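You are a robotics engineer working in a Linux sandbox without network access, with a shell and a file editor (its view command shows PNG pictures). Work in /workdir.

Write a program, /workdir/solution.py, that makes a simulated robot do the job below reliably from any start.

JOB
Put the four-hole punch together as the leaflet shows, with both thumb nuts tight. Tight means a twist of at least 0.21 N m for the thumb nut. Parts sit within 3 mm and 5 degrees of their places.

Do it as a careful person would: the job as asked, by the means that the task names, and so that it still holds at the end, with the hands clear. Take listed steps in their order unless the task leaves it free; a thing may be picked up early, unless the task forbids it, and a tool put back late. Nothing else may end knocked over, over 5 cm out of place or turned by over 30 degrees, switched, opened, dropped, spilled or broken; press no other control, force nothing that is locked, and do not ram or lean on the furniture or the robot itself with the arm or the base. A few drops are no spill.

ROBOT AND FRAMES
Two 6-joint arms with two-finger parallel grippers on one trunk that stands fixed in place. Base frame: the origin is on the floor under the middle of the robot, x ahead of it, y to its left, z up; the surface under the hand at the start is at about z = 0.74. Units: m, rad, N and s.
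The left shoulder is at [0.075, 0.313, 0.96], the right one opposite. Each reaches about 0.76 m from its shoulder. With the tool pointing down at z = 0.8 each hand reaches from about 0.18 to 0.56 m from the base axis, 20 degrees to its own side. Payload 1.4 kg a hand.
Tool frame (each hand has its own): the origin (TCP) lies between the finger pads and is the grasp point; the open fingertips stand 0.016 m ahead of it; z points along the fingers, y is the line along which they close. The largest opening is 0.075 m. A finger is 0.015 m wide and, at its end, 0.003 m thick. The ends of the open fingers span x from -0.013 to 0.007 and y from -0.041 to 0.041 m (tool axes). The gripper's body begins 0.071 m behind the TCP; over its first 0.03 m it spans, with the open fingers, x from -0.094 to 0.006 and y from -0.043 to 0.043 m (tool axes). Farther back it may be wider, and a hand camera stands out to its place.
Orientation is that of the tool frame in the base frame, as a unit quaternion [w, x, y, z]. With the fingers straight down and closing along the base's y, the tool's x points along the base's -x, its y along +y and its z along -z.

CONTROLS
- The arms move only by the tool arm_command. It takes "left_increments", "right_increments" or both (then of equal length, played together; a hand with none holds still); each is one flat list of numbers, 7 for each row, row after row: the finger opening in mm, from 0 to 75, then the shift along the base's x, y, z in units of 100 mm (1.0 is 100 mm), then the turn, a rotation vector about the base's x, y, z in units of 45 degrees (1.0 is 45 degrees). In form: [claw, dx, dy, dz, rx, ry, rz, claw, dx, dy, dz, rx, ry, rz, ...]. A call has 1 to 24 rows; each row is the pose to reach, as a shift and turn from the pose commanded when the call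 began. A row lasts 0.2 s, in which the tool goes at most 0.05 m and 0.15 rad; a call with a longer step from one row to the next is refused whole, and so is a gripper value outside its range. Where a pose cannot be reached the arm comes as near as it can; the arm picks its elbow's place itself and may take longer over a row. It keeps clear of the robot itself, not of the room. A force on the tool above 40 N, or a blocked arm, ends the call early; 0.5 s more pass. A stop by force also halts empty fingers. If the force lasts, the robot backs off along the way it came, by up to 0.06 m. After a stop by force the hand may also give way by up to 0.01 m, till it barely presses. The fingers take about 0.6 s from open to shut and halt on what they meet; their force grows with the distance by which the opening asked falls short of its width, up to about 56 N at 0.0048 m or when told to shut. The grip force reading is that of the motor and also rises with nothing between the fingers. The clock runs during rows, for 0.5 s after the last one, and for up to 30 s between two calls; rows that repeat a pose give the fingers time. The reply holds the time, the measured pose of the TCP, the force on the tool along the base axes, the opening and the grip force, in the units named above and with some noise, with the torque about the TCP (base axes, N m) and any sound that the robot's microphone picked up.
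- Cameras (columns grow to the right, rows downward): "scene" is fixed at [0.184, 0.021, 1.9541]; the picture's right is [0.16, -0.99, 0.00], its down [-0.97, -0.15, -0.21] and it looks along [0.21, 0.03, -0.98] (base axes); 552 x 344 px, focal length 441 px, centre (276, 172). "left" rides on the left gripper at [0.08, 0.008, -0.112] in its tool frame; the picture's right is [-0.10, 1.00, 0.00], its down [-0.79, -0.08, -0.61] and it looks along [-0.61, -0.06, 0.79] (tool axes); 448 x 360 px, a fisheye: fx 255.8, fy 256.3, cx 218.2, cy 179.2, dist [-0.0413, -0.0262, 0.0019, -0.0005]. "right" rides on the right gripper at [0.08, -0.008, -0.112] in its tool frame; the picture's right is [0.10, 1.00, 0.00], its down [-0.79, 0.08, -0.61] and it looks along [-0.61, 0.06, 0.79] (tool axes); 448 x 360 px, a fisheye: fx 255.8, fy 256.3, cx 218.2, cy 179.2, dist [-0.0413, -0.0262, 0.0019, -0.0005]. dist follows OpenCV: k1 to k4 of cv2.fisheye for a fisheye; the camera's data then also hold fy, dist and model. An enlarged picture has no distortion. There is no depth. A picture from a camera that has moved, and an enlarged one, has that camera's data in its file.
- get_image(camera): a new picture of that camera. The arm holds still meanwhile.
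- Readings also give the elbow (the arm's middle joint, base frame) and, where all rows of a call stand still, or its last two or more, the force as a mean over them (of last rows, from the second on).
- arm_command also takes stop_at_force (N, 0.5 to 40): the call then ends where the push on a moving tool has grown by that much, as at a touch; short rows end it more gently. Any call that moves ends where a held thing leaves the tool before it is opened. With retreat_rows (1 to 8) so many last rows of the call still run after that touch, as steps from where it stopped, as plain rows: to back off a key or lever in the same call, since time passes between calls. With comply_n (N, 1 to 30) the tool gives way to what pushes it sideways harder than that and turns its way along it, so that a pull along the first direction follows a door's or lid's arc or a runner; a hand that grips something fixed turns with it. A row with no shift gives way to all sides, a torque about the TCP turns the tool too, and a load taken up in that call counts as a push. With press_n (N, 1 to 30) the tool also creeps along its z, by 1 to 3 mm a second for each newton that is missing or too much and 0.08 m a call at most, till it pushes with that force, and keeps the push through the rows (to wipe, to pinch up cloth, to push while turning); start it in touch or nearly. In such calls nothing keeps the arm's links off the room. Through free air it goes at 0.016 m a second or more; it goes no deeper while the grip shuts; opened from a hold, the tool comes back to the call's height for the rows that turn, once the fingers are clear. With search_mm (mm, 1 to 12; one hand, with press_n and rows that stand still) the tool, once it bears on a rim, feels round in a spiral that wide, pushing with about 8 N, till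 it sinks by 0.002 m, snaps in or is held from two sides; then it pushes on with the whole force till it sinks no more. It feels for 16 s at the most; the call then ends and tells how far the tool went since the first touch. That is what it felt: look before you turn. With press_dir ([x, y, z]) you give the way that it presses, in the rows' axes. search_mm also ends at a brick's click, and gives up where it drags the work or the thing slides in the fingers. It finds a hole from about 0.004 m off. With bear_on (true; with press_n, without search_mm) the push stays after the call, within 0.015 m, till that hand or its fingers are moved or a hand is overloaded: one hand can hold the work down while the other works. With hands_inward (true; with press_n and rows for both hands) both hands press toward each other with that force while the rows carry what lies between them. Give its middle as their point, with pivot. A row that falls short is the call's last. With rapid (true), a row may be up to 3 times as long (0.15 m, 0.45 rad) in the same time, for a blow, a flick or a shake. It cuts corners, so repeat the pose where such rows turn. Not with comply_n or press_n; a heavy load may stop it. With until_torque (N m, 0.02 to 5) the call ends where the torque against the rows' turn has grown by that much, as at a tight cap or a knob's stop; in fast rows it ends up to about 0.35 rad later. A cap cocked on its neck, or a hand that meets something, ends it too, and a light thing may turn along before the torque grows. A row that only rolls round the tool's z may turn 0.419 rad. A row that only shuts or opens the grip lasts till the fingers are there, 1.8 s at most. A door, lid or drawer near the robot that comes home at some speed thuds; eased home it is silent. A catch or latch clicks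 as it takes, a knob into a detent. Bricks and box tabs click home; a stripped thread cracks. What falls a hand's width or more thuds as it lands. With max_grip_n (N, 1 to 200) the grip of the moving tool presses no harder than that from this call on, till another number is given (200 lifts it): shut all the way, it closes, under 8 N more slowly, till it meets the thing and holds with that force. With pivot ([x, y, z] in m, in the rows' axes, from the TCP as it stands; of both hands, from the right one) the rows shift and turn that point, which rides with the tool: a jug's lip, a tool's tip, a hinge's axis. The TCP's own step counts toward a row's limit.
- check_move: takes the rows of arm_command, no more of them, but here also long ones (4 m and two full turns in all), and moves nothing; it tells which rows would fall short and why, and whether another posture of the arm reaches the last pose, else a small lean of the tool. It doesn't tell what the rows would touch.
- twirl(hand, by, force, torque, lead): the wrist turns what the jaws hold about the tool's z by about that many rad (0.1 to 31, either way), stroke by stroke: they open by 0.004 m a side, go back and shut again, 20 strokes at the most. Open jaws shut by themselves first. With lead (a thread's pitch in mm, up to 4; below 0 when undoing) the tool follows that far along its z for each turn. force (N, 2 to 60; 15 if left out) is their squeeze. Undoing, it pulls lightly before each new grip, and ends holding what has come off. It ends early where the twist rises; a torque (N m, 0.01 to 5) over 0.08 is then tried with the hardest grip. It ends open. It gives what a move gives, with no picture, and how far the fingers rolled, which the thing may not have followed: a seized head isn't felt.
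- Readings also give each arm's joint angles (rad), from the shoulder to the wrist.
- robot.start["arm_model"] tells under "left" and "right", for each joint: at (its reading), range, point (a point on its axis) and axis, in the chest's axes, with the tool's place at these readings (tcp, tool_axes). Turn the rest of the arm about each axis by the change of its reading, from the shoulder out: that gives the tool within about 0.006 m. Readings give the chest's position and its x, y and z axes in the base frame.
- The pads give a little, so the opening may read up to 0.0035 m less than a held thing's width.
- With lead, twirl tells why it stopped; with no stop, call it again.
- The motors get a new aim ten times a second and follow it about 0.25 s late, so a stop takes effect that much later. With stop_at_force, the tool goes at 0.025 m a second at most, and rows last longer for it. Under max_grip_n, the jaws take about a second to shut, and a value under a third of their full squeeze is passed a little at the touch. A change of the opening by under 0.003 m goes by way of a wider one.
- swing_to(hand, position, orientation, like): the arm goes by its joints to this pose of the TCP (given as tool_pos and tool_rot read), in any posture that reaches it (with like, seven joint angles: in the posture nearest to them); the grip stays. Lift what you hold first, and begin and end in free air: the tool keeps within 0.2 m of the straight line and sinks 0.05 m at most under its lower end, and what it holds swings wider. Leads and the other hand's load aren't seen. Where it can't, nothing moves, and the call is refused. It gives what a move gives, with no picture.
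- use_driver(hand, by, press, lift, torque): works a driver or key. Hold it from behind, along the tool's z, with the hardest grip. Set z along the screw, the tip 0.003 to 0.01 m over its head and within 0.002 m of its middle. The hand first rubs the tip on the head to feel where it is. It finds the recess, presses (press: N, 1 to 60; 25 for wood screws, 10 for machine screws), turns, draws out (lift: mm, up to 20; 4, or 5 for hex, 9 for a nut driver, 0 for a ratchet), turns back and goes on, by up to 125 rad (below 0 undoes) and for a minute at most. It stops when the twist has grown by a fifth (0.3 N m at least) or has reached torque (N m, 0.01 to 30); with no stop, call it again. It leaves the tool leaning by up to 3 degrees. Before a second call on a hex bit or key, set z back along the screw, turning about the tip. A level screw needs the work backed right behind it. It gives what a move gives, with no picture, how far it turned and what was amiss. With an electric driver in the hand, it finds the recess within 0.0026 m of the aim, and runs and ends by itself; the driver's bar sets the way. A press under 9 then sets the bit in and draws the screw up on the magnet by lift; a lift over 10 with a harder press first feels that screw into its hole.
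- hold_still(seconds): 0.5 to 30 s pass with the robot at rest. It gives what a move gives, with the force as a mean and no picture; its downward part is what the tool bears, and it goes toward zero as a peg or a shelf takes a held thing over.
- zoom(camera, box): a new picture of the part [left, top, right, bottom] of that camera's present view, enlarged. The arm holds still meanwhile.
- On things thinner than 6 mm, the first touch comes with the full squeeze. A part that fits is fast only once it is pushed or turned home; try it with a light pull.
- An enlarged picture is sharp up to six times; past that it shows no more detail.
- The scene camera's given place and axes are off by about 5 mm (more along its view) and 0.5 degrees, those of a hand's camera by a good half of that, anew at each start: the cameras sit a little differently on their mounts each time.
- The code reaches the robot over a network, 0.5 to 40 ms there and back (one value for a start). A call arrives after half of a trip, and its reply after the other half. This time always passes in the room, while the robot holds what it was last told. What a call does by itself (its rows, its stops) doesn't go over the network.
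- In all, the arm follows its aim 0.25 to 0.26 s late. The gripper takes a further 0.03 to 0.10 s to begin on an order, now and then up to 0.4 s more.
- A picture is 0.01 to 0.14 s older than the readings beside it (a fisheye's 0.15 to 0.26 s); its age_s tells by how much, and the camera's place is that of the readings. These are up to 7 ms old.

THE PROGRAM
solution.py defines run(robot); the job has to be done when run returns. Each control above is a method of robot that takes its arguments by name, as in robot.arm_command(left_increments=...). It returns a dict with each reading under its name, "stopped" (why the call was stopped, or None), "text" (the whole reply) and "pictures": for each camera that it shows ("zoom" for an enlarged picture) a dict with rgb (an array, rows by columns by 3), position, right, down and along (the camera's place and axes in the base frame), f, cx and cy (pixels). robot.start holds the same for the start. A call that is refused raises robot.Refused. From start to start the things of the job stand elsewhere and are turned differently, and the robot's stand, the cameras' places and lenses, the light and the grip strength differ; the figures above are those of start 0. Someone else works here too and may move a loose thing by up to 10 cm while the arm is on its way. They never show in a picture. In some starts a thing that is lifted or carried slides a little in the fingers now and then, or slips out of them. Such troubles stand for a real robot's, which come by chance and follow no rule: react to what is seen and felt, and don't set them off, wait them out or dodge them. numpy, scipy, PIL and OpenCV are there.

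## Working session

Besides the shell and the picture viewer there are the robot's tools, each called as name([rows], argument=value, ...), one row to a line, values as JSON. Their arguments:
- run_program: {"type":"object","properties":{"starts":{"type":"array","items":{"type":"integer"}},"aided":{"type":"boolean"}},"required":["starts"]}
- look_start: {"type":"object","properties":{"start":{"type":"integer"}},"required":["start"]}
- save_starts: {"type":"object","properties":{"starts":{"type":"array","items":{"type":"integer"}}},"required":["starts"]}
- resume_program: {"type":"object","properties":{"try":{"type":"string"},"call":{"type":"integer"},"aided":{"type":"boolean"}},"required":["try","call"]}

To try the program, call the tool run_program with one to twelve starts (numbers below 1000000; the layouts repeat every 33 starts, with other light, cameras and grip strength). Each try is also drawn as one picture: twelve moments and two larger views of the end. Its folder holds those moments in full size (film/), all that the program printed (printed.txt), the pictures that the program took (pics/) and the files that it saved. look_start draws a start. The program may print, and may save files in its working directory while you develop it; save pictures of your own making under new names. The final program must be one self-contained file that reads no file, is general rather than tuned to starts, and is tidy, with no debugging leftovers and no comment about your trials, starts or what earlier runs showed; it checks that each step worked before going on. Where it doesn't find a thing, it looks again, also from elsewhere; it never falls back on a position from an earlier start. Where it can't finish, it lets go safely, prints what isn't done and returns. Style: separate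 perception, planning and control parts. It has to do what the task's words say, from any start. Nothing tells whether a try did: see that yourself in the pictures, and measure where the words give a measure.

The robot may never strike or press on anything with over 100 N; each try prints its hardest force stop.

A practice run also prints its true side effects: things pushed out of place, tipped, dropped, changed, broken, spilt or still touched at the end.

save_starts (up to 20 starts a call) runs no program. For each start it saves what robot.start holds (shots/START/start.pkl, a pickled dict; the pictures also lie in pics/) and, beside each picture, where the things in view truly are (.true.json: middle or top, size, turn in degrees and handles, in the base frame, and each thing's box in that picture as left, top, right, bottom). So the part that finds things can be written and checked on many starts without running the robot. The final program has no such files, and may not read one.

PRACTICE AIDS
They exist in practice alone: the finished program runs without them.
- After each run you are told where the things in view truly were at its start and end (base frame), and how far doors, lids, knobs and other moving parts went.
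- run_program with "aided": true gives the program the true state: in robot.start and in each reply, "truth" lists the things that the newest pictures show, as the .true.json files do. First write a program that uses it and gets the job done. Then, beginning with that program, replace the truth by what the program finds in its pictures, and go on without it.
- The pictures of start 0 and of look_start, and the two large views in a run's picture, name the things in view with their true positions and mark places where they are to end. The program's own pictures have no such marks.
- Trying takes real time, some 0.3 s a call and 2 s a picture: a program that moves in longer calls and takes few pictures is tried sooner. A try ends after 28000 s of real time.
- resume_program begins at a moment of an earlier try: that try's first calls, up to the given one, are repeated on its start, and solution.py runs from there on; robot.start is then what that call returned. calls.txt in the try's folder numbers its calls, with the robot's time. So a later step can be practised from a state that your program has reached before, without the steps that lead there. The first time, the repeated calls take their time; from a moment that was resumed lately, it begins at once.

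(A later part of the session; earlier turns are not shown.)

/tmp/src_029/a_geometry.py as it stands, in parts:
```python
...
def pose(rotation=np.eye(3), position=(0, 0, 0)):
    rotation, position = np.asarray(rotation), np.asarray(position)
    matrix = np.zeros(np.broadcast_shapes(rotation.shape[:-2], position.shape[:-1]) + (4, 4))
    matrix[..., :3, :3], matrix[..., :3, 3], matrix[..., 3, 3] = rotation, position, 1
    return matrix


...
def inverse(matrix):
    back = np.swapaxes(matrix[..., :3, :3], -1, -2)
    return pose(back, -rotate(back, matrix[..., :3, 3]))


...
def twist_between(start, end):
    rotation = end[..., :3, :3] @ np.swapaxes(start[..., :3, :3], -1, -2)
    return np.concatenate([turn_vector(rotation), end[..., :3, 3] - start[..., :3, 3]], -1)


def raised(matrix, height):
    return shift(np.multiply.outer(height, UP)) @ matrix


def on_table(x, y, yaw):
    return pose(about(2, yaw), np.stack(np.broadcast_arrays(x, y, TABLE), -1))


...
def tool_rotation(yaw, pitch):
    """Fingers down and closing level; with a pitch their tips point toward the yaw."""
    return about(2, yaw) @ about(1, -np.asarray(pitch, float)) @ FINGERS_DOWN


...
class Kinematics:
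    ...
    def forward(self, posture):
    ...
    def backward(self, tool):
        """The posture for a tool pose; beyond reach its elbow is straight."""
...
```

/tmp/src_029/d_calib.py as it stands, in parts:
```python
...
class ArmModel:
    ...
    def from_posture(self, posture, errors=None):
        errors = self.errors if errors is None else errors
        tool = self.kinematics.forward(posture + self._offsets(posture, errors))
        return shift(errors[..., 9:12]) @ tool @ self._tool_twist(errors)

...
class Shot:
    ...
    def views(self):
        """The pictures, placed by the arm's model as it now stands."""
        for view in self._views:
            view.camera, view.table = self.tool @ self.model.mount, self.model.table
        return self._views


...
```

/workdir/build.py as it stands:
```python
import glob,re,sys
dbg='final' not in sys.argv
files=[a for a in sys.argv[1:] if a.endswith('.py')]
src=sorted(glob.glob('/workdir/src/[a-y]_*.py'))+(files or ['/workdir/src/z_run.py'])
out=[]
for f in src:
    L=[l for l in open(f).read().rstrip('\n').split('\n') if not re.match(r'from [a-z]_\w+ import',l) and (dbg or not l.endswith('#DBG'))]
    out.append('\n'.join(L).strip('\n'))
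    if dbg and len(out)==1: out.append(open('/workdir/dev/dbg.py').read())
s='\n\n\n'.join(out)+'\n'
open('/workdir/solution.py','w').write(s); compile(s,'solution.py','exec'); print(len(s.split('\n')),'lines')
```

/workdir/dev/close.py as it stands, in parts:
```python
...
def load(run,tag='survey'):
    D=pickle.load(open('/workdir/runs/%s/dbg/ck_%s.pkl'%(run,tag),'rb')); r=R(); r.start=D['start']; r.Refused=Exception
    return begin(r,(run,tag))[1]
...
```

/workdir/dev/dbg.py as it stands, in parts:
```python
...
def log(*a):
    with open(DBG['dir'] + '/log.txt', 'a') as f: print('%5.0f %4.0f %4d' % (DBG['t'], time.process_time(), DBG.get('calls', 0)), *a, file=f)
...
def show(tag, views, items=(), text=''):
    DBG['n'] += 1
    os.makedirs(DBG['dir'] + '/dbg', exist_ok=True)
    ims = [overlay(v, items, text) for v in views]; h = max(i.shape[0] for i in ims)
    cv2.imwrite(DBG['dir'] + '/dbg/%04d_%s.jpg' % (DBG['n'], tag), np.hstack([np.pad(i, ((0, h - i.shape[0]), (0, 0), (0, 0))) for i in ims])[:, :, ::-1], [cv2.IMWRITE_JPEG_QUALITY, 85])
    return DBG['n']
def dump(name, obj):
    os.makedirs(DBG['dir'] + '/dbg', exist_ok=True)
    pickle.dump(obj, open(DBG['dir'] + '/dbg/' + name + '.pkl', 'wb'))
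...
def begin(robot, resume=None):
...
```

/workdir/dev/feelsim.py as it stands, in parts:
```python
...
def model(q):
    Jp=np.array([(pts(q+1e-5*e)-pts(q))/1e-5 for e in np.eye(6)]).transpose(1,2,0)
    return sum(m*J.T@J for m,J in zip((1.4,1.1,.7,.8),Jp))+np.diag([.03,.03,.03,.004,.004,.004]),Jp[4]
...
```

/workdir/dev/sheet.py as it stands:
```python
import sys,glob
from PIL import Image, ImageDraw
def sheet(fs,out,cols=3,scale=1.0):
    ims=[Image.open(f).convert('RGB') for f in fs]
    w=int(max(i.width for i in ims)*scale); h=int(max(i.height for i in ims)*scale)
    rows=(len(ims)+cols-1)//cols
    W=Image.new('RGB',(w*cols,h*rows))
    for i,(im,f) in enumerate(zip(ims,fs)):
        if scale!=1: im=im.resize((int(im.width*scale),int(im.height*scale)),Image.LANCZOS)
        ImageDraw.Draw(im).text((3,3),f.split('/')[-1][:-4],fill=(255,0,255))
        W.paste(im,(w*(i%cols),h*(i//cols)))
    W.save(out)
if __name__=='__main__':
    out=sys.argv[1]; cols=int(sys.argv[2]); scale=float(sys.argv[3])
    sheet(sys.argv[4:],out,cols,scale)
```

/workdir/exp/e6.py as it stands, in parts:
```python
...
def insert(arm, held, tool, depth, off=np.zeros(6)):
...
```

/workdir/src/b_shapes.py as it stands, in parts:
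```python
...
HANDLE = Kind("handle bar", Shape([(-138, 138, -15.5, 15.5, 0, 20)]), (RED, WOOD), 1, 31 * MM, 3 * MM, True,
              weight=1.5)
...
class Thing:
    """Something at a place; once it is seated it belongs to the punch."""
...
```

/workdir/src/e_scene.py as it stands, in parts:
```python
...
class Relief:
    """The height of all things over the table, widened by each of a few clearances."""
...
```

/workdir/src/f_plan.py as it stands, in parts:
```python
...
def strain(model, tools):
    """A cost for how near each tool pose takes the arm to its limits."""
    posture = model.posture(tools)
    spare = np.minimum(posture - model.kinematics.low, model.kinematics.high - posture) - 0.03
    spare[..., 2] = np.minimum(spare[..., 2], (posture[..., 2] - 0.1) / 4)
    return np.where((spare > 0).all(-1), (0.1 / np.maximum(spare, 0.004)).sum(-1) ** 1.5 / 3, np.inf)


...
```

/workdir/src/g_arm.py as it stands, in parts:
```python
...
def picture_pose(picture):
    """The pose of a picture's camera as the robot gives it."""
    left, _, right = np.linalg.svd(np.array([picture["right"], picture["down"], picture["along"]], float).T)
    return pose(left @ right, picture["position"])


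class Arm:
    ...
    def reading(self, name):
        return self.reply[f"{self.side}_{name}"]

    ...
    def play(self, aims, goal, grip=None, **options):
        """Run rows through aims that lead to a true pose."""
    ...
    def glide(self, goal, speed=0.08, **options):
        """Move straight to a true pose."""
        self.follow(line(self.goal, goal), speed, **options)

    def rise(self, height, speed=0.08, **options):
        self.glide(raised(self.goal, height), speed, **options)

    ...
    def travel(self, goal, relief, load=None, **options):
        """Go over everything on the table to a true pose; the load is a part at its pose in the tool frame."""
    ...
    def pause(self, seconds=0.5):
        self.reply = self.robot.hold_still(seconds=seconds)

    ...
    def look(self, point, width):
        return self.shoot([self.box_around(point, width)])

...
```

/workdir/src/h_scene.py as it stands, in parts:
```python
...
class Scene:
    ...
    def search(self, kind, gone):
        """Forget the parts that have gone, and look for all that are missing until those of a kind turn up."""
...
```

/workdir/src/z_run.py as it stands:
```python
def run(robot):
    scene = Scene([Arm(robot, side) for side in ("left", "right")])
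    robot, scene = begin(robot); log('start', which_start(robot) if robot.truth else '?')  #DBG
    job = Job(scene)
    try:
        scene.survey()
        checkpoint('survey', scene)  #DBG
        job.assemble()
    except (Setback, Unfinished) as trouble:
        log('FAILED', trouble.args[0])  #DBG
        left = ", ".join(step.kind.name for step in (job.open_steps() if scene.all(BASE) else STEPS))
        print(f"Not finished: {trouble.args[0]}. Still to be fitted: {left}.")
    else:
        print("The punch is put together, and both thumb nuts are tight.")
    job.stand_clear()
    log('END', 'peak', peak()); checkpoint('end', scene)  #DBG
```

```bash
cd /workdir; cat > /tmp/t1.py <<'EOF'
import sys; sys.path.insert(0,'/workdir/dev'); import lib, close
from sol import *
np.set_printoptions(precision=3,suppress=True,linewidth=200)
for s,n in ((7,23),(9,13),(2,36),(8,86),(12,41),(0,75),(0,3)):
    scene=close.load('030_start%d'%s)
    D=pickle.load(open('runs/030_start%d/dbg/pre%04d.pkl'%(s,n),'rb'))
    print('==',s,n,D['kind'],D['place'][:3,3])
    for left,post,op,pics in D['shots']:
        a=scene.arms[0 if left else 1]
        t=a.model.from_posture(post); r=a.kinematics.forward(post)
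        print(post,'tool',t[:3,3],'read',r[:3,3],{k:v for k,v in pics[0].items() if k in('age_s','f')}, 'fk err',twist_between(r,picture_pose(pics[0])@inverse(a.given_mount)))
print(a.kinematics.low,a.kinematics.high,a.kinematics.bend, a.kinematics.upper,a.kinematics.fore)
EOF
OMP_NUM_THREADS=1 python3 /tmp/t1.py
```

```text
== 7 23 die [0.655 0.462 0.739]
[ 0.289  1.099  0.38   0.775 -0.027 -0.104] tool [0.65  0.462 0.865] read [0.651 0.475 0.885] {'f': 830.6, 'age_s': 0.183} fk err [ 0.  0. -0.  0.  0.  0.]
[ 0.287  1.136  0.55   0.576 -0.027 -0.102] tool [0.652 0.462 0.803] read [0.653 0.475 0.823] {'f': 817.7, 'age_s': 0.183} fk err [ 0. -0. -0. -0.  0.  0.]
== 9 13 die [0.61  0.122 0.742]
[-0.315  1.237  0.122  1.138 -0.028 -0.086] tool [0.6   0.127 0.853] read [0.602 0.123 0.861] {'f': 1044.5, 'age_s': 0.196} fk err [-0.  0.  0. -0. -0.  0.]
[-0.318  1.21   0.429  0.883 -0.027 -0.085] tool [0.596 0.127 0.79 ] read [0.598 0.122 0.797] {'f': 970.5, 'age_s': 0.206} fk err [-0. -0. -0.  0.  0. -0.]
== 2 36 paper bed [0.582 0.011 0.74 ]
[-0.419  1.26   0.09   1.232 -0.477 -0.948] tool [0.564 0.032 0.857] read [0.56  0.028 0.861] {'f': 264.2, 'age_s': 0.227} fk err [-0.  0.  0. -0. -0.  0.]
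[-0.419  1.279  0.271  1.035 -0.477 -0.947] tool [0.57  0.029 0.802] read [0.567 0.025 0.807] {'f': 264.8, 'age_s': 0.251} fk err [-0.  0.  0. -0.  0.  0.]
== 8 86 guide bar [ 0.522 -0.036  0.779]
[ 0.37   1.215  0.053  1.496  0.204 -1.697] tool [ 0.54  -0.031  0.906] read [ 0.541 -0.031  0.902] {'f': 242.9, 'age_s': 0.2} fk err [-0. -0. -0.  0.  0. -0.]
[ 0.369  1.179  0.357  1.34   0.207 -1.698] tool [ 0.524 -0.037  0.846] read [ 0.524 -0.038  0.842] {'f': 265.9, 'age_s': 0.206} fk err [-0.  0. -0.  0.  0. -0.]
== 12 41 paper bed [ 0.469 -0.     0.784]
[0.722 1.08  0.243 1.277 0.035 0.738] tool [0.49  0.028 0.901] read [0.48  0.038 0.906] {'f': 164.0, 'age_s': 0.204} fk err [-0.  0.  0. -0. -0.  0.]
[0.721 1.063 0.541 1.201 0.035 0.737] tool [ 0.458 -0.001  0.836] read [0.446 0.008 0.837] {'f': 264.1, 'age_s': 0.199} fk err [ 0.  0. -0.  0.  0. -0.]
== 0 75 collar [0.689 0.506 0.74 ]
[0.249 1.274 0.159 0.7   0.395 0.479] tool [0.684 0.499 0.863] read [0.686 0.506 0.875] {'f': 793.6, 'age_s': 0.189} fk err [ 0. -0.  0.  0.  0.  0.]
[0.252 1.346 0.294 0.536 0.394 0.478] tool [0.681 0.501 0.788] read [0.684 0.507 0.799] {'f': 830.6, 'age_s': 0.193} fk err [ 0. -0.  0.  0.  0.  0.]
== 0 3 die [0.29  0.475 0.742]
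[ 0.683  0.317  1.67   0.88  -0.003 -0.014] tool [0.291 0.477 0.87 ] read [0.29  0.488 0.867] {'f': 1266.1, 'age_s': 0.199} fk err [ 0. -0. -0.  0.  0.  0.]
[ 0.683  0.41   1.787  0.661 -0.003 -0.016] tool [0.29  0.476 0.815] read [0.29  0.487 0.812] {'f': 1063.2, 'age_s': 0.19} fk err [ 0. -0. -0.  0.  0.  0.]
[-3.019 -1.536 -0.206 -1.536 -1.536 -2.059] [2.583 2.059 2.814 1.536 1.536 2.059] 0.2404571455560749 0.26399278397520237 0.25218923034892293
```

```bash
cd /workdir; cat > exp/self.py <<'EOF'
def rows_of(arm, aims):
    t = twist_between(arm.aim, np.asarray(aims))
    return np.c_[np.full(len(t), 75), t[:, 3:] * 10, t[:, :3] * 4 / np.pi].ravel().tolist()

def run(robot):
    robot, scene = begin(robot)
    out = []
    L, R = scene.arms
    L.swing(L.rest)
    K = R.kinematics
    R.swing(R.model.from_posture(np.array([0.2, 0.7, 0.7, 0.9, 0, 0.0])))
    def check(arm, aims, tag):
        try:
            r = robot.r.check_move(**{arm.side + '_increments': rows_of(arm, aims)})
            text = r['text']
        except robot.Refused as e:
            text = 'REFUSED ' + str(e)
        out.append((tag, np.asarray(aims), text))
    for swing in (-0.7, -0.35, 0, 0.35, 0.7):
        for roll in np.arange(-2, 2.01, 0.25):
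            P = np.array([[0.2, 0.7, 0.7, w, swing, roll] for w in np.linspace(0.84, 1.53, 24)])
            check(R, K.forward(P), ('wrist', swing, roll))
    for y in (-0.3, -0.15, 0.0, 0.1):
        for yaw in np.radians(np.arange(-135, 181, 45)):
            for pitch in (0, 0.4):
                rot = tool_rotation(yaw, pitch)
                aims = [pose(rot, [0.3, y, 0.9])] + [pose(rot, [x, y, 0.76]) for x in np.linspace(0.29, 0.158, 23)]
                if np.isfinite(strain(R.model, aims[1][None]))[0]:
                    check(R, aims, ('trunk', y, yaw, pitch))
    dump('checks', out)
    R.swing(R.rest)
    relief = Relief(scene.things + [Thing(HANDLE, raised(on_table(0.5, 0.2, 0), 0.06))])
    for k, (x, y, pitch) in enumerate(((0.61, 0.122, 23), (0.654, 0.462, 30))):
        tool = pose(tool_rotation(np.arctan2(y - 0.313, x - 0.075), np.radians(pitch)), [x, y, 0.757])
        L.travel(raised(tool, 0.1), relief)
        for stage in range(2):
            for i in range(3):
                log('after', k, stage, i, twist_between(L.aim, L.read) * 1e3, np.array(L.reading('joint angles')) * 1e3)
                if i < 2:
                    shot = L.look(tool[:3, 3], 0.25); show('t', shot.views())
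                L.pause(0.5)
            L.glide(raised(tool, 0.045), 0.12)
        L.rise(0.06); L.travel(L.rest, relief)
EOF
python3 build.py exp/self.py
```

```text
2879 lines
```

run_program(starts=[9])

```text
start 9: the program crashed; ended at 47 s after 161 calls; force stops 1, the hardest at 40 N; side effects: none; picture: runs/031_start9/film.png
truly, at the start (base frame, m): punch base middle [0.465, -0.05, 0.773], turned -90.0 degrees; punch die middle [0.574, -0.068, 0.748], turned -13.0 degrees; return spring middle [0.546, -0.003, 0.753], turned -138.0 degrees; punch pin middle [0.683, -0.395, 0.764], turned -168.0 degrees; punch die middle [0.42, 0.416, 0.748], turned -51.0 degrees; return spring middle [0.553, 0.045, 0.753], turned -133.0 degrees; punch pin middle [0.392, -0.153, 0.764], turned 79.0 degrees; punch die middle [0.613, 0.122, 0.748], turned 113.0 degrees; return spring middle [0.523, 0.386, 0.753], turned 119.0 degrees; punch pin middle [0.412, -0.565, 0.764], turned -118.0 degrees; punch die middle [0.69, 0.221, 0.748], turned -143.0 degrees; return spring middle [0.339, 0.332, 0.753], turned 173.0 degrees; punch pin middle [0.446, -0.386, 0.77], turned 173.0 degrees; spacer collar middle [0.466, 0.429, 0.746], turned 75.0 degrees; spacer collar middle [0.293, 0.328, 0.746], turned -51.0 degrees; paper bed middle [0.457, 0.213, 0.749], turned -3.0 degrees
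truly, at the end (base frame, m): punch base middle [0.465, -0.05, 0.773], turned -90.0 degrees; punch die middle [0.574, -0.068, 0.748], turned -13.0 degrees; return spring middle [0.546, -0.003, 0.753], turned -138.0 degrees; punch pin middle [0.683, -0.395, 0.764], turned -168.0 degrees; punch die middle [0.42, 0.416, 0.748], turned -51.0 degrees; return spring middle [0.553, 0.045, 0.753], turned -133.0 degrees; punch pin middle [0.392, -0.153, 0.764], turned 79.0 degrees; punch die middle [0.613, 0.122, 0.748], turned 113.0 degrees; return spring middle [0.523, 0.386, 0.753], turned 119.0 degrees; punch pin middle [0.412, -0.565, 0.764], turned -118.0 degrees; punch die middle [0.69, 0.221, 0.748], turned -143.0 degrees; return spring middle [0.339, 0.332, 0.753], turned 173.0 degrees; punch pin middle [0.446, -0.386, 0.77], turned 173.0 degrees; spacer collar middle [0.466, 0.429, 0.746], turned 75.0 degrees; spacer collar middle [0.293, 0.328, 0.746], turned -51.0 degrees; paper bed middle [0.457, 0.213, 0.749], turned -3.0 degrees
Traceback (most recent call last):
  File "solution.py", line 2878, in run
    L.rise(0.06); L.travel(L.rest, relief)
                  ~~~~~~~~^^^^^^^^^^^^^^^^
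  File "solution.py", line 2003, in travel
    self.follow(path, 0.17 if load else 0.22, **options)
    ~~~~~~~~~~~^^^^^^^^^^^^^^^^^^^^^^^^^^^^^^^^^^^^^^^^^
  File "solution.py", line 1974, in follow
    self.play(np.concatenate([self.paced(self.aims(path, -press * UP), speed), rest]), path[-1], grip, **options)
    ~~~~~~~~~^^^^^^^^^^^^^^^^^^^^^^^^^^^^^^^^^^^^^^^^^^^^^^^^^^^^^^^^^^^^^^^^^^^^^^^^^^^^^^^^^^^^^^^^^^^^^^^^^^^^
  File "solution.py", line 1940, in play
    self.call(self.robot.arm_command, **{f"{self.side}_increments": rows.ravel().tolist()}, **options)
    ~~~~~~~~~^^^^^^^^^^^^^^^^^^^^^^^^^^^^^^^^^^^^^^^^^^^^^^^^^^^^^^^^^^^^^^^^^^^^^^^^^^^^^^^^^^^^^^^^^
  File "solution.py", line 1931, in call
    raise Stopped(f"the {self.side} arm was stopped: {self.reply['stopped']}")
<run_path>.Stopped: the left arm was stopped: stopped in row 2 (left hand): the force on the tool passed its limit at 40 N (the readings are from after the stop); the commanded pose is now the measured one
```

```bash
cd /workdir; grep after runs/031_start9/log.txt | cut -c1-200; cat > /tmp/t2.py <<'EOF'
import pickle,re
import sys; sys.path.insert(0,'/workdir/dev'); import lib
out=pickle.load(open('runs/031_start9/dbg/checks.pkl','rb'))
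seen=set()
for tag,aims,text in out:
    k=re.sub(r'[-\d.]+','#',text)[:150]
    if k not in seen: seen.add(k); print(tag,text[:700],'\n')
EOF
python3 /tmp/t2.py | head -50; python3 dev/sheet.py /tmp/a.png 4 0.7 runs/031_start9/dbg/*.jpg
```

```text
   14    1    5 after 0 0 0 [ 33.4 101.2   5.2 -20.1   6.1 -32.6] [ 312. 1279.    0.  407. 1159. 1560.  -24.]
   15    1    7 after 0 0 1 [ 51.2 155.6   4.2 -31.4   9.6 -47.5] [ 312. 1279.    0.  463. 1159. 1562.  -23.]
   16    1    9 after 0 0 2 [ 50.8 153.6   4.3 -31.3   9.5 -47.4] [ 312. 1279.    0.  463. 1159. 1560.  -23.]
   19    1   11 after 0 1 0 [ 15.4  42.9   4.   -9.6   2.  -15.1] [ 314. 1286.    0.  545.  951. 1562.  -23.]
   20    1   13 after 0 1 1 [ 16.   46.8   3.8 -10.4   2.2 -17.1] [ 314. 1286.    0.  553.  946. 1562.  -23.]
   21    1   15 after 0 1 2 [ 16.   46.8   3.8 -10.4   2.2 -17.1] [ 314. 1286.    0.  553.  946. 1562.  -23.]
   34    1   20 after 1 0 0 [-10.7  35.    2.   -5.9  -1.4 -13.2] [-267. 1314.    0.  305. 1031. 1564.  -10.]
   36    1   22 after 1 0 1 [-19.2  67.2   3.  -11.8  -3.1 -23.9] [-267. 1314.    0.  339. 1031. 1564.  -10.]
   37    1   24 after 1 0 2 [-19.2  67.2   3.  -11.8  -3.1 -23.9] [-267. 1314.    0.  339. 1031. 1564.  -10.]
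   39    1   26 after 1 1 0 [-17.1  65.8   3.5 -16.3  -4.5 -24.6] [-267. 1344.    0.  490.  846. 1564.  -10.]
   40    1   28 after 1 1 1 [-27.8 103.5   2.2 -25.8  -7.1 -36.3] [-267. 1344.    0.  527.  850. 1564.  -10.]
   42    1   30 after 1 1 2 [-27.8 103.5   2.2 -25.7  -7.1 -36.3] [-267. 1344.    0.  527.  850. 1564.  -10.]
   47    1   34   reply arm_command ['stops so far: 1, the hardest at 40 N', 'stopped in row 2 (left hand): the force on the tool passed its limit at 40 N (the readings are from after the stop); the c
('wrist', -0.7, np.float64(-2.0)) every row is in reach 

('wrist', -0.7, np.float64(1.5)) right hand would fall short: row 1 (row 1: the arm can't take that pose from this posture; short by 0.12 m and 1.169 rad; another posture of the arm reaches the last pose) 

('wrist', -0.7, np.float64(1.75)) right hand would fall short: row 1, 2, 3, 4, 5, 6, 7 (row 1: the arm can't take that pose from this posture; short by 0.134 m and 1.466 rad; another posture of the arm reaches the last pose) 

('wrist', -0.7, np.float64(2.0)) right hand would fall short: row 1, 2, 3, 4, 5, 6, 7, 8, 9, 10, 11, 12 (row 1: the arm can't take that pose from this posture; short by 0.141 m and 1.71 rad; another posture of the arm reaches the last pose) 

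('wrist', 0.7, np.float64(-2.0)) right hand would fall short: row 1, 2, 3, 4, 5, 6, 7, 8, 9, 10, 11, 12, 13, 14, 15 (row 1: the arm can't take that pose from this posture; short by 0.142 m and 1.728 rad; another posture of the arm reaches the last pose) 

('wrist', 0.7, np.float64(-1.75)) right hand would fall short: row 1, 2, 3, 4, 5, 6 (row 1: the arm can't take that pose from this posture; short by 0.134 m and 1.466 rad; another posture of the arm reaches the last pose) 

('trunk', -0.3, np.float64(-1.5707963267948966), 0) right hand would fall short: row 13, 14, 15, 16, 17, 18, 19, 20, 21, 22, 23, 24 (row 13: the arm would meet the robot's body; short by 0.004 m and 0.0 rad; no clear posture reaches the last pose from here) 

('trunk', -0.3, np.float64(-0.7853981633974483), 0) right hand would fall short: row 16, 17, 18, 19, 20, 21, 22, 23, 24 (row 16: the arm would meet the robot's body; short by 0.006 m and 0.0 rad; no clear posture reaches the last pose from here) 

('trunk', -0.3, np.float64(-0.7853981633974483), 0.4) right hand would fall short: row 5, 6, 7, 8, 9, 10, 11, 12, 13, 14, 15, 16, 17, 18, 19, 20, 21, 22, 23, 24 (row 5: the arm would meet the robot's body; short by 0.006 m and 0.0 rad; no clear posture reaches the last pose from here) 

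('trunk', -0.3, np.float64(0.0), 0) right hand would fall short: row 17, 18, 19, 20, 21, 22, 23, 24 (row 17: the arm would meet the robot's body; short by 0.006 m and 0.0 rad; no clear posture reaches the last pose from here; it does with the tool turned by [0.0, 0.524, 0.0] rad about the base axes) 

('trunk', -0.3, np.float64(0.0), 0.4) right hand would fall short: row 2, 3, 4, 5, 6, 7, 8, 9, 10, 11, 12, 13, 14, 15, 16, 17, 18, 19, 20, 21, 22, 23, 24 (row 2: the arm would meet the robot's body; short by 0.033 m and 0.0 rad; no clear posture reaches the last pose from here) 

('trunk', -0.3, np.float64(0.7853981633974483), 0.4) right hand would fall short: row 7, 8, 9, 10, 11, 12, 13, 14, 15, 16, 17, 18, 19, 20, 21, 22, 23, 24 (row 7: the arm would meet the robot's body; short by 0.004 m and 0.0 rad; no clear posture reaches the last pose from here) 

('trunk', -0.15, np.float64(-1.5707963267948966), 0) right hand would fall short: row 9, 10, 11, 12, 13, 14, 15, 16, 17, 18, 19, 20, 21, 22, 23, 24 (row 9: joint 6 at its end (1 is at the shoulder); short by 0.007 m and 0.0 rad; no clear posture reaches the last pose from here) 

('trunk', -0.15, np.float64(0.0), 0) right hand would fall short: row 23, 24 (row 23: the arm would meet the robot's body; short by 0.007 m and 0.0 rad; no clear posture reaches the last pose from here; it does with the tool turned by [0.0, 0.524, 0.0] rad about the base axes) 

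('trunk', -0.15, np.float64(2.356194490192345), 0) right hand would fall short: row 6, 7, 8, 9, 10, 11, 12, 13, 14, 15, 16, 17, 18, 19, 20, 21, 22, 23, 24 (row 6: the arm would meet the robot's body; short by 0.008 m and 0.0 rad; no clear posture reaches the last pose from here) 

('trunk', -0.15, np.float64(2.356194490192345), 0.4) right hand would fall short: row 9, 10, 11, 12, 13, 14, 15, 16, 17, 18, 19, 20, 21, 22, 23, 24 (row 9: the arm would meet the robot's body; short by 0.005 m and 0.0 rad; no clear posture reaches the last pose from here) 

('trunk', 0.1, np.float64(0.7853981633974483), 0) right hand would fall short: row 1, 16, 17, 18, 19, 20, 21, 22, 23, 24 (row 1: joint 4 at its end (1 is at the shoulder); short by 0.019 m and 0.035 rad; no clear posture reaches the last pose from here) 

('trunk', 0.1, np.float64(1.5707963267948966), 0) right hand would fall short: row 1, 13, 14, 15, 16, 17, 18, 19, 20, 21, 22, 23, 24 (row 1: joint 4 at its end (1 is at the shoulder); short by 0.008 m and 0.035 rad; no clear posture reaches the last pose from here) 

('trunk', 0.1, np.float64(3.141592653589793), 0) right hand would fall short: row 8, 9, 10, 11, 12, 13, 14, 15, 16, 17, 18, 19, 20, 21, 22, 23, 24 (row 8: the arm would meet the robot's body; short by 0.006 m and 0.0 rad; no clear posture reaches the last pose from here) 
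```

View /tmp/a.png

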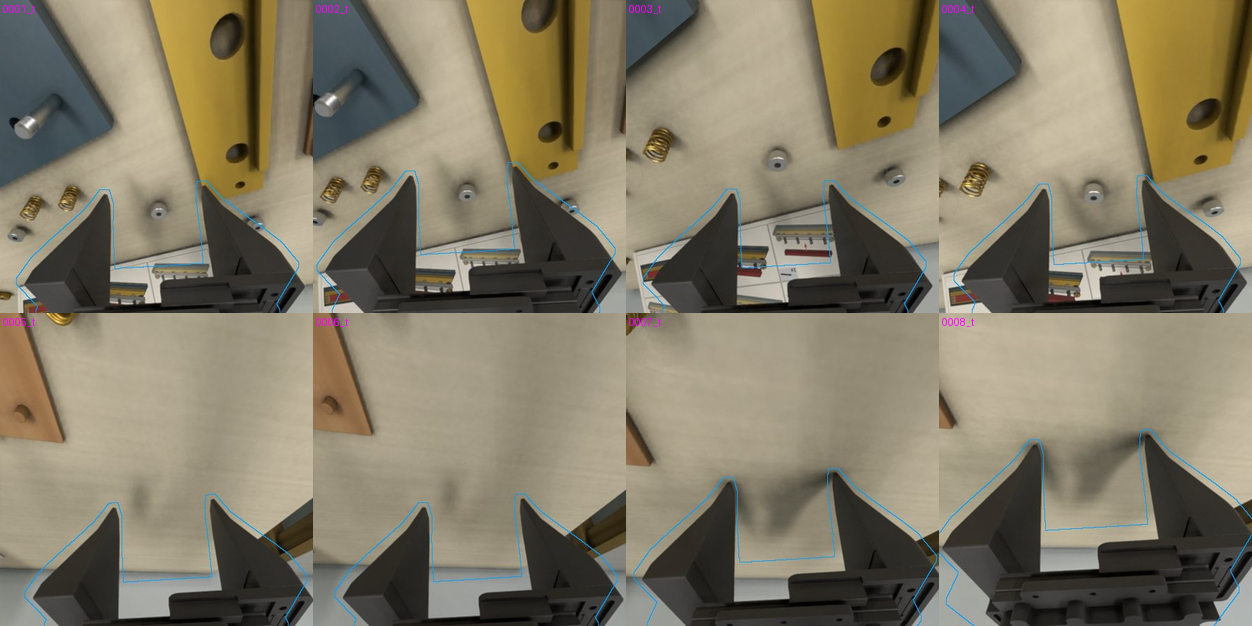

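```bash
cd /workdir; cat > exp/elbow.py <<'EOF'
def run(robot):
    robot, scene = begin(robot)
    L, R = scene.arms
    K = L.kinematics
    def note(tag):
        log(tag, 'aim', K.backward(L.aim) * 1e3, 'off', (K.backward(L.read) - K.backward(L.aim)) * 1e3, 'F', np.array(L.reading('wrist_force')))
    def watch(tag):
        note(tag)
        for t in (0.53, 0.57, 0.64, 1.5):
            L.pause(t); note('   hold')
        L.play([L.aim] * 3, L.goal); note('   rows')
        L.pause(0.57); note('   hold')
    for elbow in (0.9, 0.7, 0.55, 0.4, 0.3, 0.2, 0.1):
        P = np.array([0.2, 1.2 - elbow / 2, elbow, 1.0 - elbow / 2, 0, 0])
        goal = L.model.from_posture(P)
        log('goal', goal[:3, 3] * 1e3)
        try:
            L.swing(goal); watch('swing')
            L.glide(raised(goal, -0.04), 0.12); watch('down')
            L.glide(goal, 0.04); watch('up slow')
        except Setback as e:
            log('SETBACK', e)
EOF
python3 build.py exp/elbow.py
```

```text
2858 lines
```

run_program(starts=[9])

```text
start 9: the program ran to its end; ended at 192 s after 147 calls; force stops 0; side effects: none; picture: runs/032_start9/film.png
truly, at the start (base frame, m): punch base middle [0.465, -0.05, 0.773], turned -90.0 degrees; punch die middle [0.574, -0.068, 0.748], turned -13.0 degrees; return spring middle [0.546, -0.003, 0.753], turned -138.0 degrees; punch pin middle [0.683, -0.395, 0.764], turned -168.0 degrees; punch die middle [0.42, 0.416, 0.748], turned -51.0 degrees; return spring middle [0.553, 0.045, 0.753], turned -133.0 degrees; punch pin middle [0.392, -0.153, 0.764], turned 79.0 degrees; punch die middle [0.613, 0.122, 0.748], turned 113.0 degrees; return spring middle [0.523, 0.386, 0.753], turned 119.0 degrees; punch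 pin middle [0.412, -0.565, 0.764], turned -118.0 degrees; punch die middle [0.69, 0.221, 0.748], turned -143.0 degrees; return spring middle [0.339, 0.332, 0.753], turned 173.0 degrees; punch pin middle [0.446, -0.386, 0.77], turned 173.0 degrees; spacer collar middle [0.466, 0.429, 0.746], turned 75.0 degrees; spacer collar middle [0.293, 0.328, 0.746], turned -51.0 degrees; paper bed middle [0.457, 0.213, 0.749], turned -3.0 degrees
truly, at the end (base frame, m): punch base middle [0.465, -0.05, 0.773], turned -90.0 degrees; punch die middle [0.574, -0.068, 0.748], turned -13.0 degrees; return spring middle [0.546, -0.003, 0.753], turned -138.0 degrees; punch pin middle [0.683, -0.395, 0.764], turned -168.0 degrees; punch die middle [0.42, 0.416, 0.748], turned -51.0 degrees; return spring middle [0.553, 0.045, 0.753], turned -133.0 degrees; punch pin middle [0.392, -0.153, 0.764], turned 79.0 degrees; punch die middle [0.613, 0.122, 0.748], turned 113.0 degrees; return spring middle [0.523, 0.386, 0.753], turned 119.0 degrees; punch pin middle [0.412, -0.565, 0.764], turned -118.0 degrees; punch die middle [0.69, 0.221, 0.748], turned -143.0 degrees; return spring middle [0.339, 0.332, 0.753], turned 173.0 degrees; punch pin middle [0.446, -0.386, 0.77], turned 173.0 degrees; spacer collar middle [0.466, 0.429, 0.746], turned 75.0 degrees; spacer collar middle [0.293, 0.328, 0.746], turned -51.0 degrees; paper bed middle [0.457, 0.213, 0.749], turned -3.0 degrees
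```

```bash
cd /workdir; sed 's/aim \[[^]]*\]//' runs/032_start9/log.txt | awk 'NR<=22 || NR>66' | cut -c1-6,16-120 | awk '!/hold/ || (++n%5==1) || (n%5==4)'
```

```text
    0  goal [621.  413.8 919.8]
    1  swing  off [-6.1 -1.1  0.4 -2.4  6.9 -2.2] F [-4.8 -1.9 -0.7]
    2     hold  off [-3.9 -3.  -2.9 -3.4  2.5 -4.6] F [-1.5  0.  -0.6]
    6     hold  off [-3.7 -2.9 -3.  -3.3  2.3 -4.8] F [-0.9 -0.1  0. ]
    8     rows  off [-3.5 -2.9 -3.2 -3.2  2.2 -4.9] F [-0.3  0.1 -1.3]
   10  down  off [ -2.1 -12.9   6.1   2.1   1.1  -1.9] F [-0.1  0.  -0.3]
   11     hold  off [ -2.1 -12.8   6.4   1.8   1.1  -1.9] F [1.1 0.5 0.3]
   16     hold  off [ -1.9 -11.9   4.7   4.5   1.1  -2.2] F [ 1.  -0.7  0.3]
   17     rows  off [ -1.9 -11.8   4.9   4.1   1.1  -2.2] F [ 0.8  0.3 -0.1]
   20  up slow  off [ -0.5   4.4  16.8 -12.9  -0.1  -1.4] F [ 0.  -1.1 -1.4]
   21     hold  off [ -0.5   4.8  15.7 -12.2  -0.1  -1.4] F [ 0.5  0.1 -0.6]
   26     hold  off [ -0.4   5.3  13.7 -10.6   0.5   0.4] F [0.2 0.1 0. ]
   27     rows  off [ -0.4   5.3  13.3 -10.2   0.5   0.4] F [ 0.4 -0.3 -0.8]
   83  goal [659.5 421.7 931.5]
   84  swing  off [ -0.2 -13.8  31.5 -20.2   1.4   0.3] F [-6.6 -0.3 -1.9]
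   84     hold  off [ -0.2 -12.2  26.5 -16.8   1.4   0.3] F [-4.4 -1.1 -2.3]
   89     hold  off [ -0.3 -13.3  27.8 -19.6   1.4   0.6] F [-4.5 -1.3 -0.9]
   90     rows  off [ -0.3 -13.1  27.1 -19.    1.4   0.6] F [-4.7 -0.3 -1.6]
   93  down  off [-0.8  1.8 23.6 -8.8  1.4  0.3] F [ 3.5  0.6 -0.1]
   94     hold  off [-0.2  2.  23.  -8.3 -0.8  0.5] F [3.3 0.7 0.4]
   98     hold  off [-0.4  1.9 22.6 -7.6 -0.7  0.6] F [ 2.8  0.7 -0.3]
   99     rows  off [-0.4  1.9 22.6 -7.6 -0.7  0.6] F [3.5 0.5 1.6]
  102  up slow  off [ -0.2 -20.1  32.1 -20.7   1.    0.7] F [-3.4 -0.6 -1.2]
  103     hold  off [ -0.2 -20.1  32.1 -20.7   1.    0.7] F [-2.5 -1.3 -0.4]
  108     hold  off [ -0.3 -19.   29.1 -18.9   1.    0.7] F [-3.1 -0.8 -1.5]
  109     rows  off [ -0.3 -18.1  27.4 -18.1   1.    0.8] F [-1.8 -0.6 -1.5]
  110  goal [663.9 422.5 932.5]
  111  swing  off [  0.1 -13.7  28.3 -19.    1.    0.1] F [-6.7 -1.3 -1.1]
  112     hold  off [ -0.  -13.4  28.8 -18.    1.3   0.2] F [-5.1 -0.5 -1.6]
  116     hold  off [  0.1 -14.8  30.4 -20.    1.    0.1] F [-5.9 -1.  -1.9]
  117     rows  off [  0.1 -13.5  27.4 -18.4   1.    0.1] F [-5.6 -1.2 -2. ]
  120  down  off [  1.9  13.4 -20.5  11.    1.2   0.1] F [3.5 0.9 1. ]
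  121     hold  off [  0.1  12.2 -19.6  11.4  -0.1   0.4] F [4.3 0.6 1. ]
  125     hold  off [  0.1  10.7 -15.9   9.2  -0.2   0.3] F [3.6 1.2 0.2]
  126     rows  off [  0.2  10.  -14.1   8.2  -0.2   0.3] F [3.3 0.4 1.1]
  130  up slow  off [ -0.2 -12.3  24.  -16.7   1.3   0.5] F [-3.3 -1.2 -1.7]
  131     hold  off [  0.  -11.8  22.6 -15.9   1.2   0.4] F [-4.1 -0.6 -2. ]
  135     hold  off [ -0.1  -9.   16.4 -12.5   1.2   0.4] F [-3.3 -0.7 -1.5]
  136     rows  off [  0.  -14.   26.5 -19.4   1.    0.5] F [-3.2  0.1 -0.8]
  137  goal [667.  423.2 933.1]
  138  swing  off [  0.9 -24.7  31.5 -32.8   0.8   0.2] F [-5.8 -0.7 -1.6]
  139     hold  off [  0.8 -29.2  36.6 -33.4   0.9   0.4] F [-6.2 -1.8 -1.2]
  143     hold  off [  0.9 -24.9  27.4 -28.5   0.8   0.3] F [-5.3 -1.6 -1.2]
  144     rows  off [  0.9 -31.6  41.  -37.3   0.6   0.3] F [-5.6 -1.8 -1.9]
  147  down  off [  1.5  11.5 -10.2  13.5   0.5   0.5] F [6.1 1.5 1.2]
  148     hold  off [ 1.4 11.9 -7.2 13.9  0.9  0.4] F [5.1 0.4 1.3]
  152     hold  off [ 1.5 11.1 -5.3 12.8  0.8  0.3] F [4.5 1.1 0.6]
  154     rows  off [  1.4  14.8 -13.1  19.4   1.    0.1] F [4.7 0.5 1.1]
  157  up slow  off [  0.8 -26.2  62.1 -33.9   1.8   1.1] F [-4.6 -0.6 -0.4]
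  158     hold  off [  0.7 -24.4  52.  -30.2   1.5   1.5] F [-4.6 -1.4 -1.4]
  162     hold  off [  0.8 -26.4  55.2 -33.2   1.2   1.4] F [-4.  -0.5 -1.4]
  163     rows  off [  0.8 -24.6  51.3 -31.1   1.3   1.5] F [-4.  -1.  -0.9]
  164  goal [669.  423.6 933.2]
  165  swing  off [  1.3 -53.5  72.2 -57.4  -1.2  -1.1] F [-7.  -1.9 -0.8]
  166     hold  off [  0.2 -12.2 133.4 -19.4   1.2   0.7] F [-22.5  -5.   -7. ]
  170     hold  off [  0.2 -12.2 133.4 -19.4   1.2   0.7] F [-21.9  -4.1  -6.9]
  172     rows  off [  0.2 -12.5 134.4 -20.2   1.2   0.7] F [-23.4  -4.4  -6.7]
  174  down  off [  1.4  63.1 -22.7  44.5  -1.4  -1.2] F [ 9.8  1.3 -0.7]
  175     hold  off [  0.6  14.7 -16.    7.2  -0.3  -0.1] F [6.2 1.6 1.5]
  180     hold  off [ 0.3 12.4 -4.3  6.6  0.5 -0.5] F [5.2 2.  0.6]
  181     rows  off [ 0.3 12.4 -4.3  6.6  0.5 -0.5] F [5.4 0.1 1.1]
  184  up slow  off [  0.1 -49.8  66.2 -48.7   0.1  -0.6] F [-6.2 -1.8 -0.7]
  185     hold  off [ -0.2 -45.  134.1 -40.7   0.4   1. ] F [-20.4  -5.   -6.8]
  189     hold  off [ -0.3 -50.8 152.8 -49.2   0.8   0.9] F [-23.   -4.9  -7.3]
  190     rows  off [ -0.2 -39.9 130.7 -35.5   0.9   0.5] F [-23.5  -4.6  -7.5]
```

```bash
cd /workdir; grep -h DESYNC runs/030_start*/log.txt | cut -c16-150 | head -30; grep -h balance runs/030_start*/log.txt | cut -c16-110 | awk '{print}' | sort -t'[' -k2 | head -0; cat > /tmp/t3.py <<'EOF'
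import sys,glob,re; sys.path.insert(0,'/workdir/dev'); import lib
from sol import *
np.set_printoptions(precision=2,suppress=True,linewidth=200)
for s in (0,1,2,3,5,7,8,9,11,12,16,18):
    L=[]
    for f in sorted(glob.glob('runs/030_start%d/dbg/*[0-9].pkl'%s),key=lambda f:f[-8:]):
        if not re.search('pre|ref|done',f): continue
        D=pickle.load(open(f,'rb'))
        for left,post,op,pics in D['shots']:
            if post[2]<0.45 or post[3]>1.4: L.append('%s:%s e%.2f w%.2f'%(f.split('/')[-1][:-4],D['kind'][:5],post[2],post[3]))
    print(s,' | '.join(L)[:900])
EOF
OMP_NUM_THREADS=1 python3 /tmp/t3.py; grep -B3 -A3 "balance.* 17[0-9]\.\|balance.*-17[0-9]\." runs/030_start11/log.txt | cut -c1-200
```

```text
 DESYNC [-1.4  4.9 -5.1 -0.7 -3.3 -5.2] [0.3 1.4 0.  0.8 0.4 0.5] [0.2 1.3 0.2 0.7 0.4 0.5]
 DESYNC [ 12.7 -10.5  -0.7   0.3   0.6   7.1] [ 0.8  1.3  0.   1.3 -0.3 -0.8] [ 0.8  1.2  0.1  1.2 -0.3 -0.8]
 DESYNC [ 109.6 -123.3   -2.3   28.8   25.5    4.7] [0.7 1.1 0.2 1.5 0.  0.7] [0.7 1.1 0.2 1.3 0.  0.7]
 DESYNC [ 439.9  388.3 1306.5   28.5  730.3  -83.7] [-1.5  0.3  1.2  1.4 -0.  -0.1] [ 1.2  0.7  1.   1.3  0.5 -1.3]
 DESYNC [ 443.5  376.2 1307.6   26.3  727.8  -76. ] [-1.5  0.3  1.2  1.4 -0.  -0.1] [ 1.2  0.7  1.   1.3  0.5 -1.3]
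 DESYNC [ 438.9  387.4 1312.8   27.   726.   -77.8] [-1.5  0.3  1.2  1.4 -0.  -0.1] [ 1.2  0.7  1.   1.3  0.5 -1.3]
 DESYNC [ -2.2 -10.4  -2.5  -2.    1.6  -3. ] [-0.1  1.2  0.   1.1  0.1  0.1] [-0.1  1.1  0.3  1.   0.1  0.1]
 DESYNC [-337.5 -129.6 -146.4   34.6  -93.8   29.2] [0.8 0.5 1.7 0.2 0.1 0. ] [ 0.7  0.5  1.7  0.4 -0.3  0.1]
 DESYNC [-350.4  -84.2  -96.8   20.7  -94.9   29.9] [0.8 0.6 1.6 0.4 0.1 0. ] [ 0.7  0.5  1.6  0.6 -0.3  0.1]
 DESYNC [ 383.7   92.8 -156.    10.1  104.4   41.3] [ 0.3  1.1  0.6  1.3 -0.  -1.8] [ 0.4  1.3  0.1  1.5  0.4 -2.1]
 DESYNC [ 337.   123.3 -169.6   -1.5   93.3   24.4] [ 0.3  1.1  0.5  1.3 -0.  -1.8] [ 0.3  1.3  0.1  1.5  0.4 -2.1]
 DESYNC [  232.    625.4 -1973.     -3.1    88.8   -15.8] [ 0.4  1.   0.5  1.1 -0.  -0.1] [ 0.3  1.4  0.1  1.5  0.4 -2.1]
 DESYNC [-1.3 -9.9  0.7  0.3 -0.1  1.9] [ 0.4  1.3  0.   1.5  0.2 -1.7] [ 0.4  1.2  0.1  1.5  0.2 -1.7]
 DESYNC [ -5.  -10.9   0.1  -0.9  -1.2   0.4] [-0.3  1.3  0.   1.2 -0.  -0.1] [-0.3  1.2  0.2  1.  -0.  -0.1]
0 pre0075:colla e0.16 w0.70 | pre0075:colla e0.29 w0.54 | pre0103:guide e0.39 w1.41 | pre0122:guide e0.34 w1.43 | pre0148:guide e0.34 w1.45 | pre0166:guide e0.38 w1.41 | pre0213:sprin e0.22 w1.34 | pre0214:sprin e0.05 w1.05 | pre0214:sprin e0.35 w0.79 | pre0216:sprin e0.00 w1.16 | pre0216:sprin e0.31 w0.92 | pre0218:sprin e0.00 w1.08 | pre0218:sprin e0.33 w0.80 | pre0252:pin e0.26 w1.53 | pre0252:pin e0.47 w1.41 | pre0270:pin e0.07 w1.11 | pre0270:pin e0.42 w0.82
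1 ref0022:die e0.31 w0.45 | ref0023:die e0.31 w0.45 | pre0033:paper e0.09 w1.44 | pre0033:paper e0.40 w1.25 | pre0056:colla e0.21 w1.39 | pre0056:colla e0.44 w1.17
2 pre0036:paper e0.09 w1.23 | pre0036:paper e0.27 w1.03 | pre0039:paper e0.04 w1.26 | pre0039:paper e0.32 w1.01
3 pre0019:die e0.11 w0.99 | pre0019:die e0.45 w0.72 | ref0046:colla e0.19 w1.07 | ref0047:colla e0.26 w1.00 | done0048:colla e0.26 w1.00
5 pre0007:die e0.38 w1.42 | pre0010:die e0.29 w0.78 | ref0056:guide e0.40 w1.21 | ref0061:guide e0.36 w1.21 | done0062:guide e0.36 w1.21 | ref0063:guide e0.35 w1.23 | done0064:guide e0.35 w1.23 | pre0118:sprin e0.33 w0.91 | pre0157:pin e0.08 w1.10 | pre0157:pin e0.40 w0.84 | pre0178:handl e0.33 w1.53 | pre0213:handl e0.17 w1.54
7 pre0009:die e0.39 w1.26 | pre0023:die e0.38 w0.78 | pre0025:die e0.43 w0.76 | ref0063:guide e0.44 w1.05 | done0064:guide e0.44 w1.05 | ref0068:thumb e0.31 w1.55 | pre0079:thumb e0.40 w1.32 | pre0081:thumb e0.24 w1.42
8 ref0064:guide e0.17 w1.41 | ref0068:guide e0.04 w1.46 | ref0072:guide e0.22 w1.37 | ref0076:guide e0.17 w1.40 | done0077:guide e0.17 w1.40 | ref0078:guide e0.00 w1.51 | done0079:guide e0.00 w1.51 | ref0080:guide e0.06 w1.48 | done0081:guide e0.06 w1.48 | ref0082:guide e0.00 w1.52 | done0083:guide e0.00 w1.52 | ref0084:guide e0.21 w1.36 | done0085:guide e0.21 w1.36 | pre0086:guide e0.05 w1.50 | pre0086:guide e0.36 w1.34
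9 pre0007:die e0.36 w1.29 | pre0013:die e0.12 w1.14 | pre0013:die e0.43 w0.88 | pre0015:die e0.09 w1.10 | pre0015:die e0.43 w0.86 | ref0035:paper e0.40 w1.09 | done0036:paper e0.40 w1.09 | pre0059:thumb e0.39 w0.52 | pre0091:sprin e0.23 w1.09 | ref0112:sprin e0.21 w1.09 | ref0114:sprin e0.11 w1.14 | ref0115:sprin e0.43 w1.05 | done0116:sprin e0.43 w1.05 | ref0117:sprin e0.26 w1.19 | done0118:sprin e0.26 w1.19
11 pre0019:die e0.03 w1.02 | pre0019:die e0.35 w0.74 | pre0032:paper e0.10 w1.23 | pre0032:paper e0.24 w1.07 | ref0034:paper e0.00 w1.48
12 pre0013:die e0.17 w1.25 | ref0031:paper e0.44 w1.27 | done0032:paper e0.44 w1.27 | ref0033:paper e0.44 w1.27 | done0034:paper e0.44 w1.27 | ref0035:paper e0.44 w1.27 | done0036:paper e0.44 w1.27 | ref0037:paper e0.44 w1.27 | done0038:paper e0.44 w1.27 | ref0039:paper e0.44 w1.27 | done0040:paper e0.44 w1.27 | pre0041:paper e0.24 w1.28 | pre0158:pin e0.44 w1.33
16 pre0009:die e0.06 w1.13 | pre0009:die e0.22 w0.95 | ref0063:paper e1.04 w1.41 | ref0070:paper e0.88 w1.47 | done0071:paper e0.88 w1.47 | ref0072:paper e0.86 w1.47 | done0073:paper e0.86 w1.47 | ref0074:paper e0.86 w1.47 | done0075:paper e0.86 w1.47 | ref0076:paper e0.86 w1.47 | done0077:paper e0.86 w1.47 | ref0078:paper e0.87 w1.47 | done0079:paper e0.87 w1.47 | ref0133:colla e0.43 w1.34 | ref0134:colla e0.44 w1.31 | done0135:colla e0.44 w1.31 | pre0140:colla e0.75 w1.40 | pre0140:colla e0.75 w1.40 | pre0143:colla e0.75 w1.40 | pre0143:colla e0.75 w1.40
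18 pre0034:die e0.07 w0.85 | pre0034:die e0.24 w0.67 | pre0050:colla e0.13 w0.98 | pre0050:colla e0.18 w0.86 | pre0056:colla e0.15 w1.21 | pre0056:colla e0.43 w0.96
  330   43  280  held [-0.7  0.   6.2] [-2.6  7.2  0.7  2.1 -0.   3.4] 0.89 truth [476.  83. 777.] tilt 1 yaw 0.0 err [4.8 5.3 2.5]
  335   43  281   reply arm_command ["right joints allow a turn about the tool's z of: [0.0, 0.0]"]
  338   43  282   reply arm_command ["right joints allow a turn about the tool's z of: [0.0, 0.0]"]
  338   43  282 balance [ -0.6  -0.1   1.2 174.5  -4.8  -0.6] weight [  2.    1.6 423.1]
  338   44  283  ref 0.70 2201 [-9.2 24.  -4.9 -0.9 -0.   0.6] sd [2.7 3.  2.2 0.3 0.1 0.3]
  340   44  284   reply arm_command ["right joints allow a turn about the tool's z of: [0.0, -4.189]"]
  340   44  285  held [ 1.3 -0.   9.6] [-2.1  0.5  1.9 -0.2 -0.1  0.2] 0.86 truth [ 464. -161.  830.] tilt 4 yaw -88.0 err [-0.7  0.4 -0.2]
```

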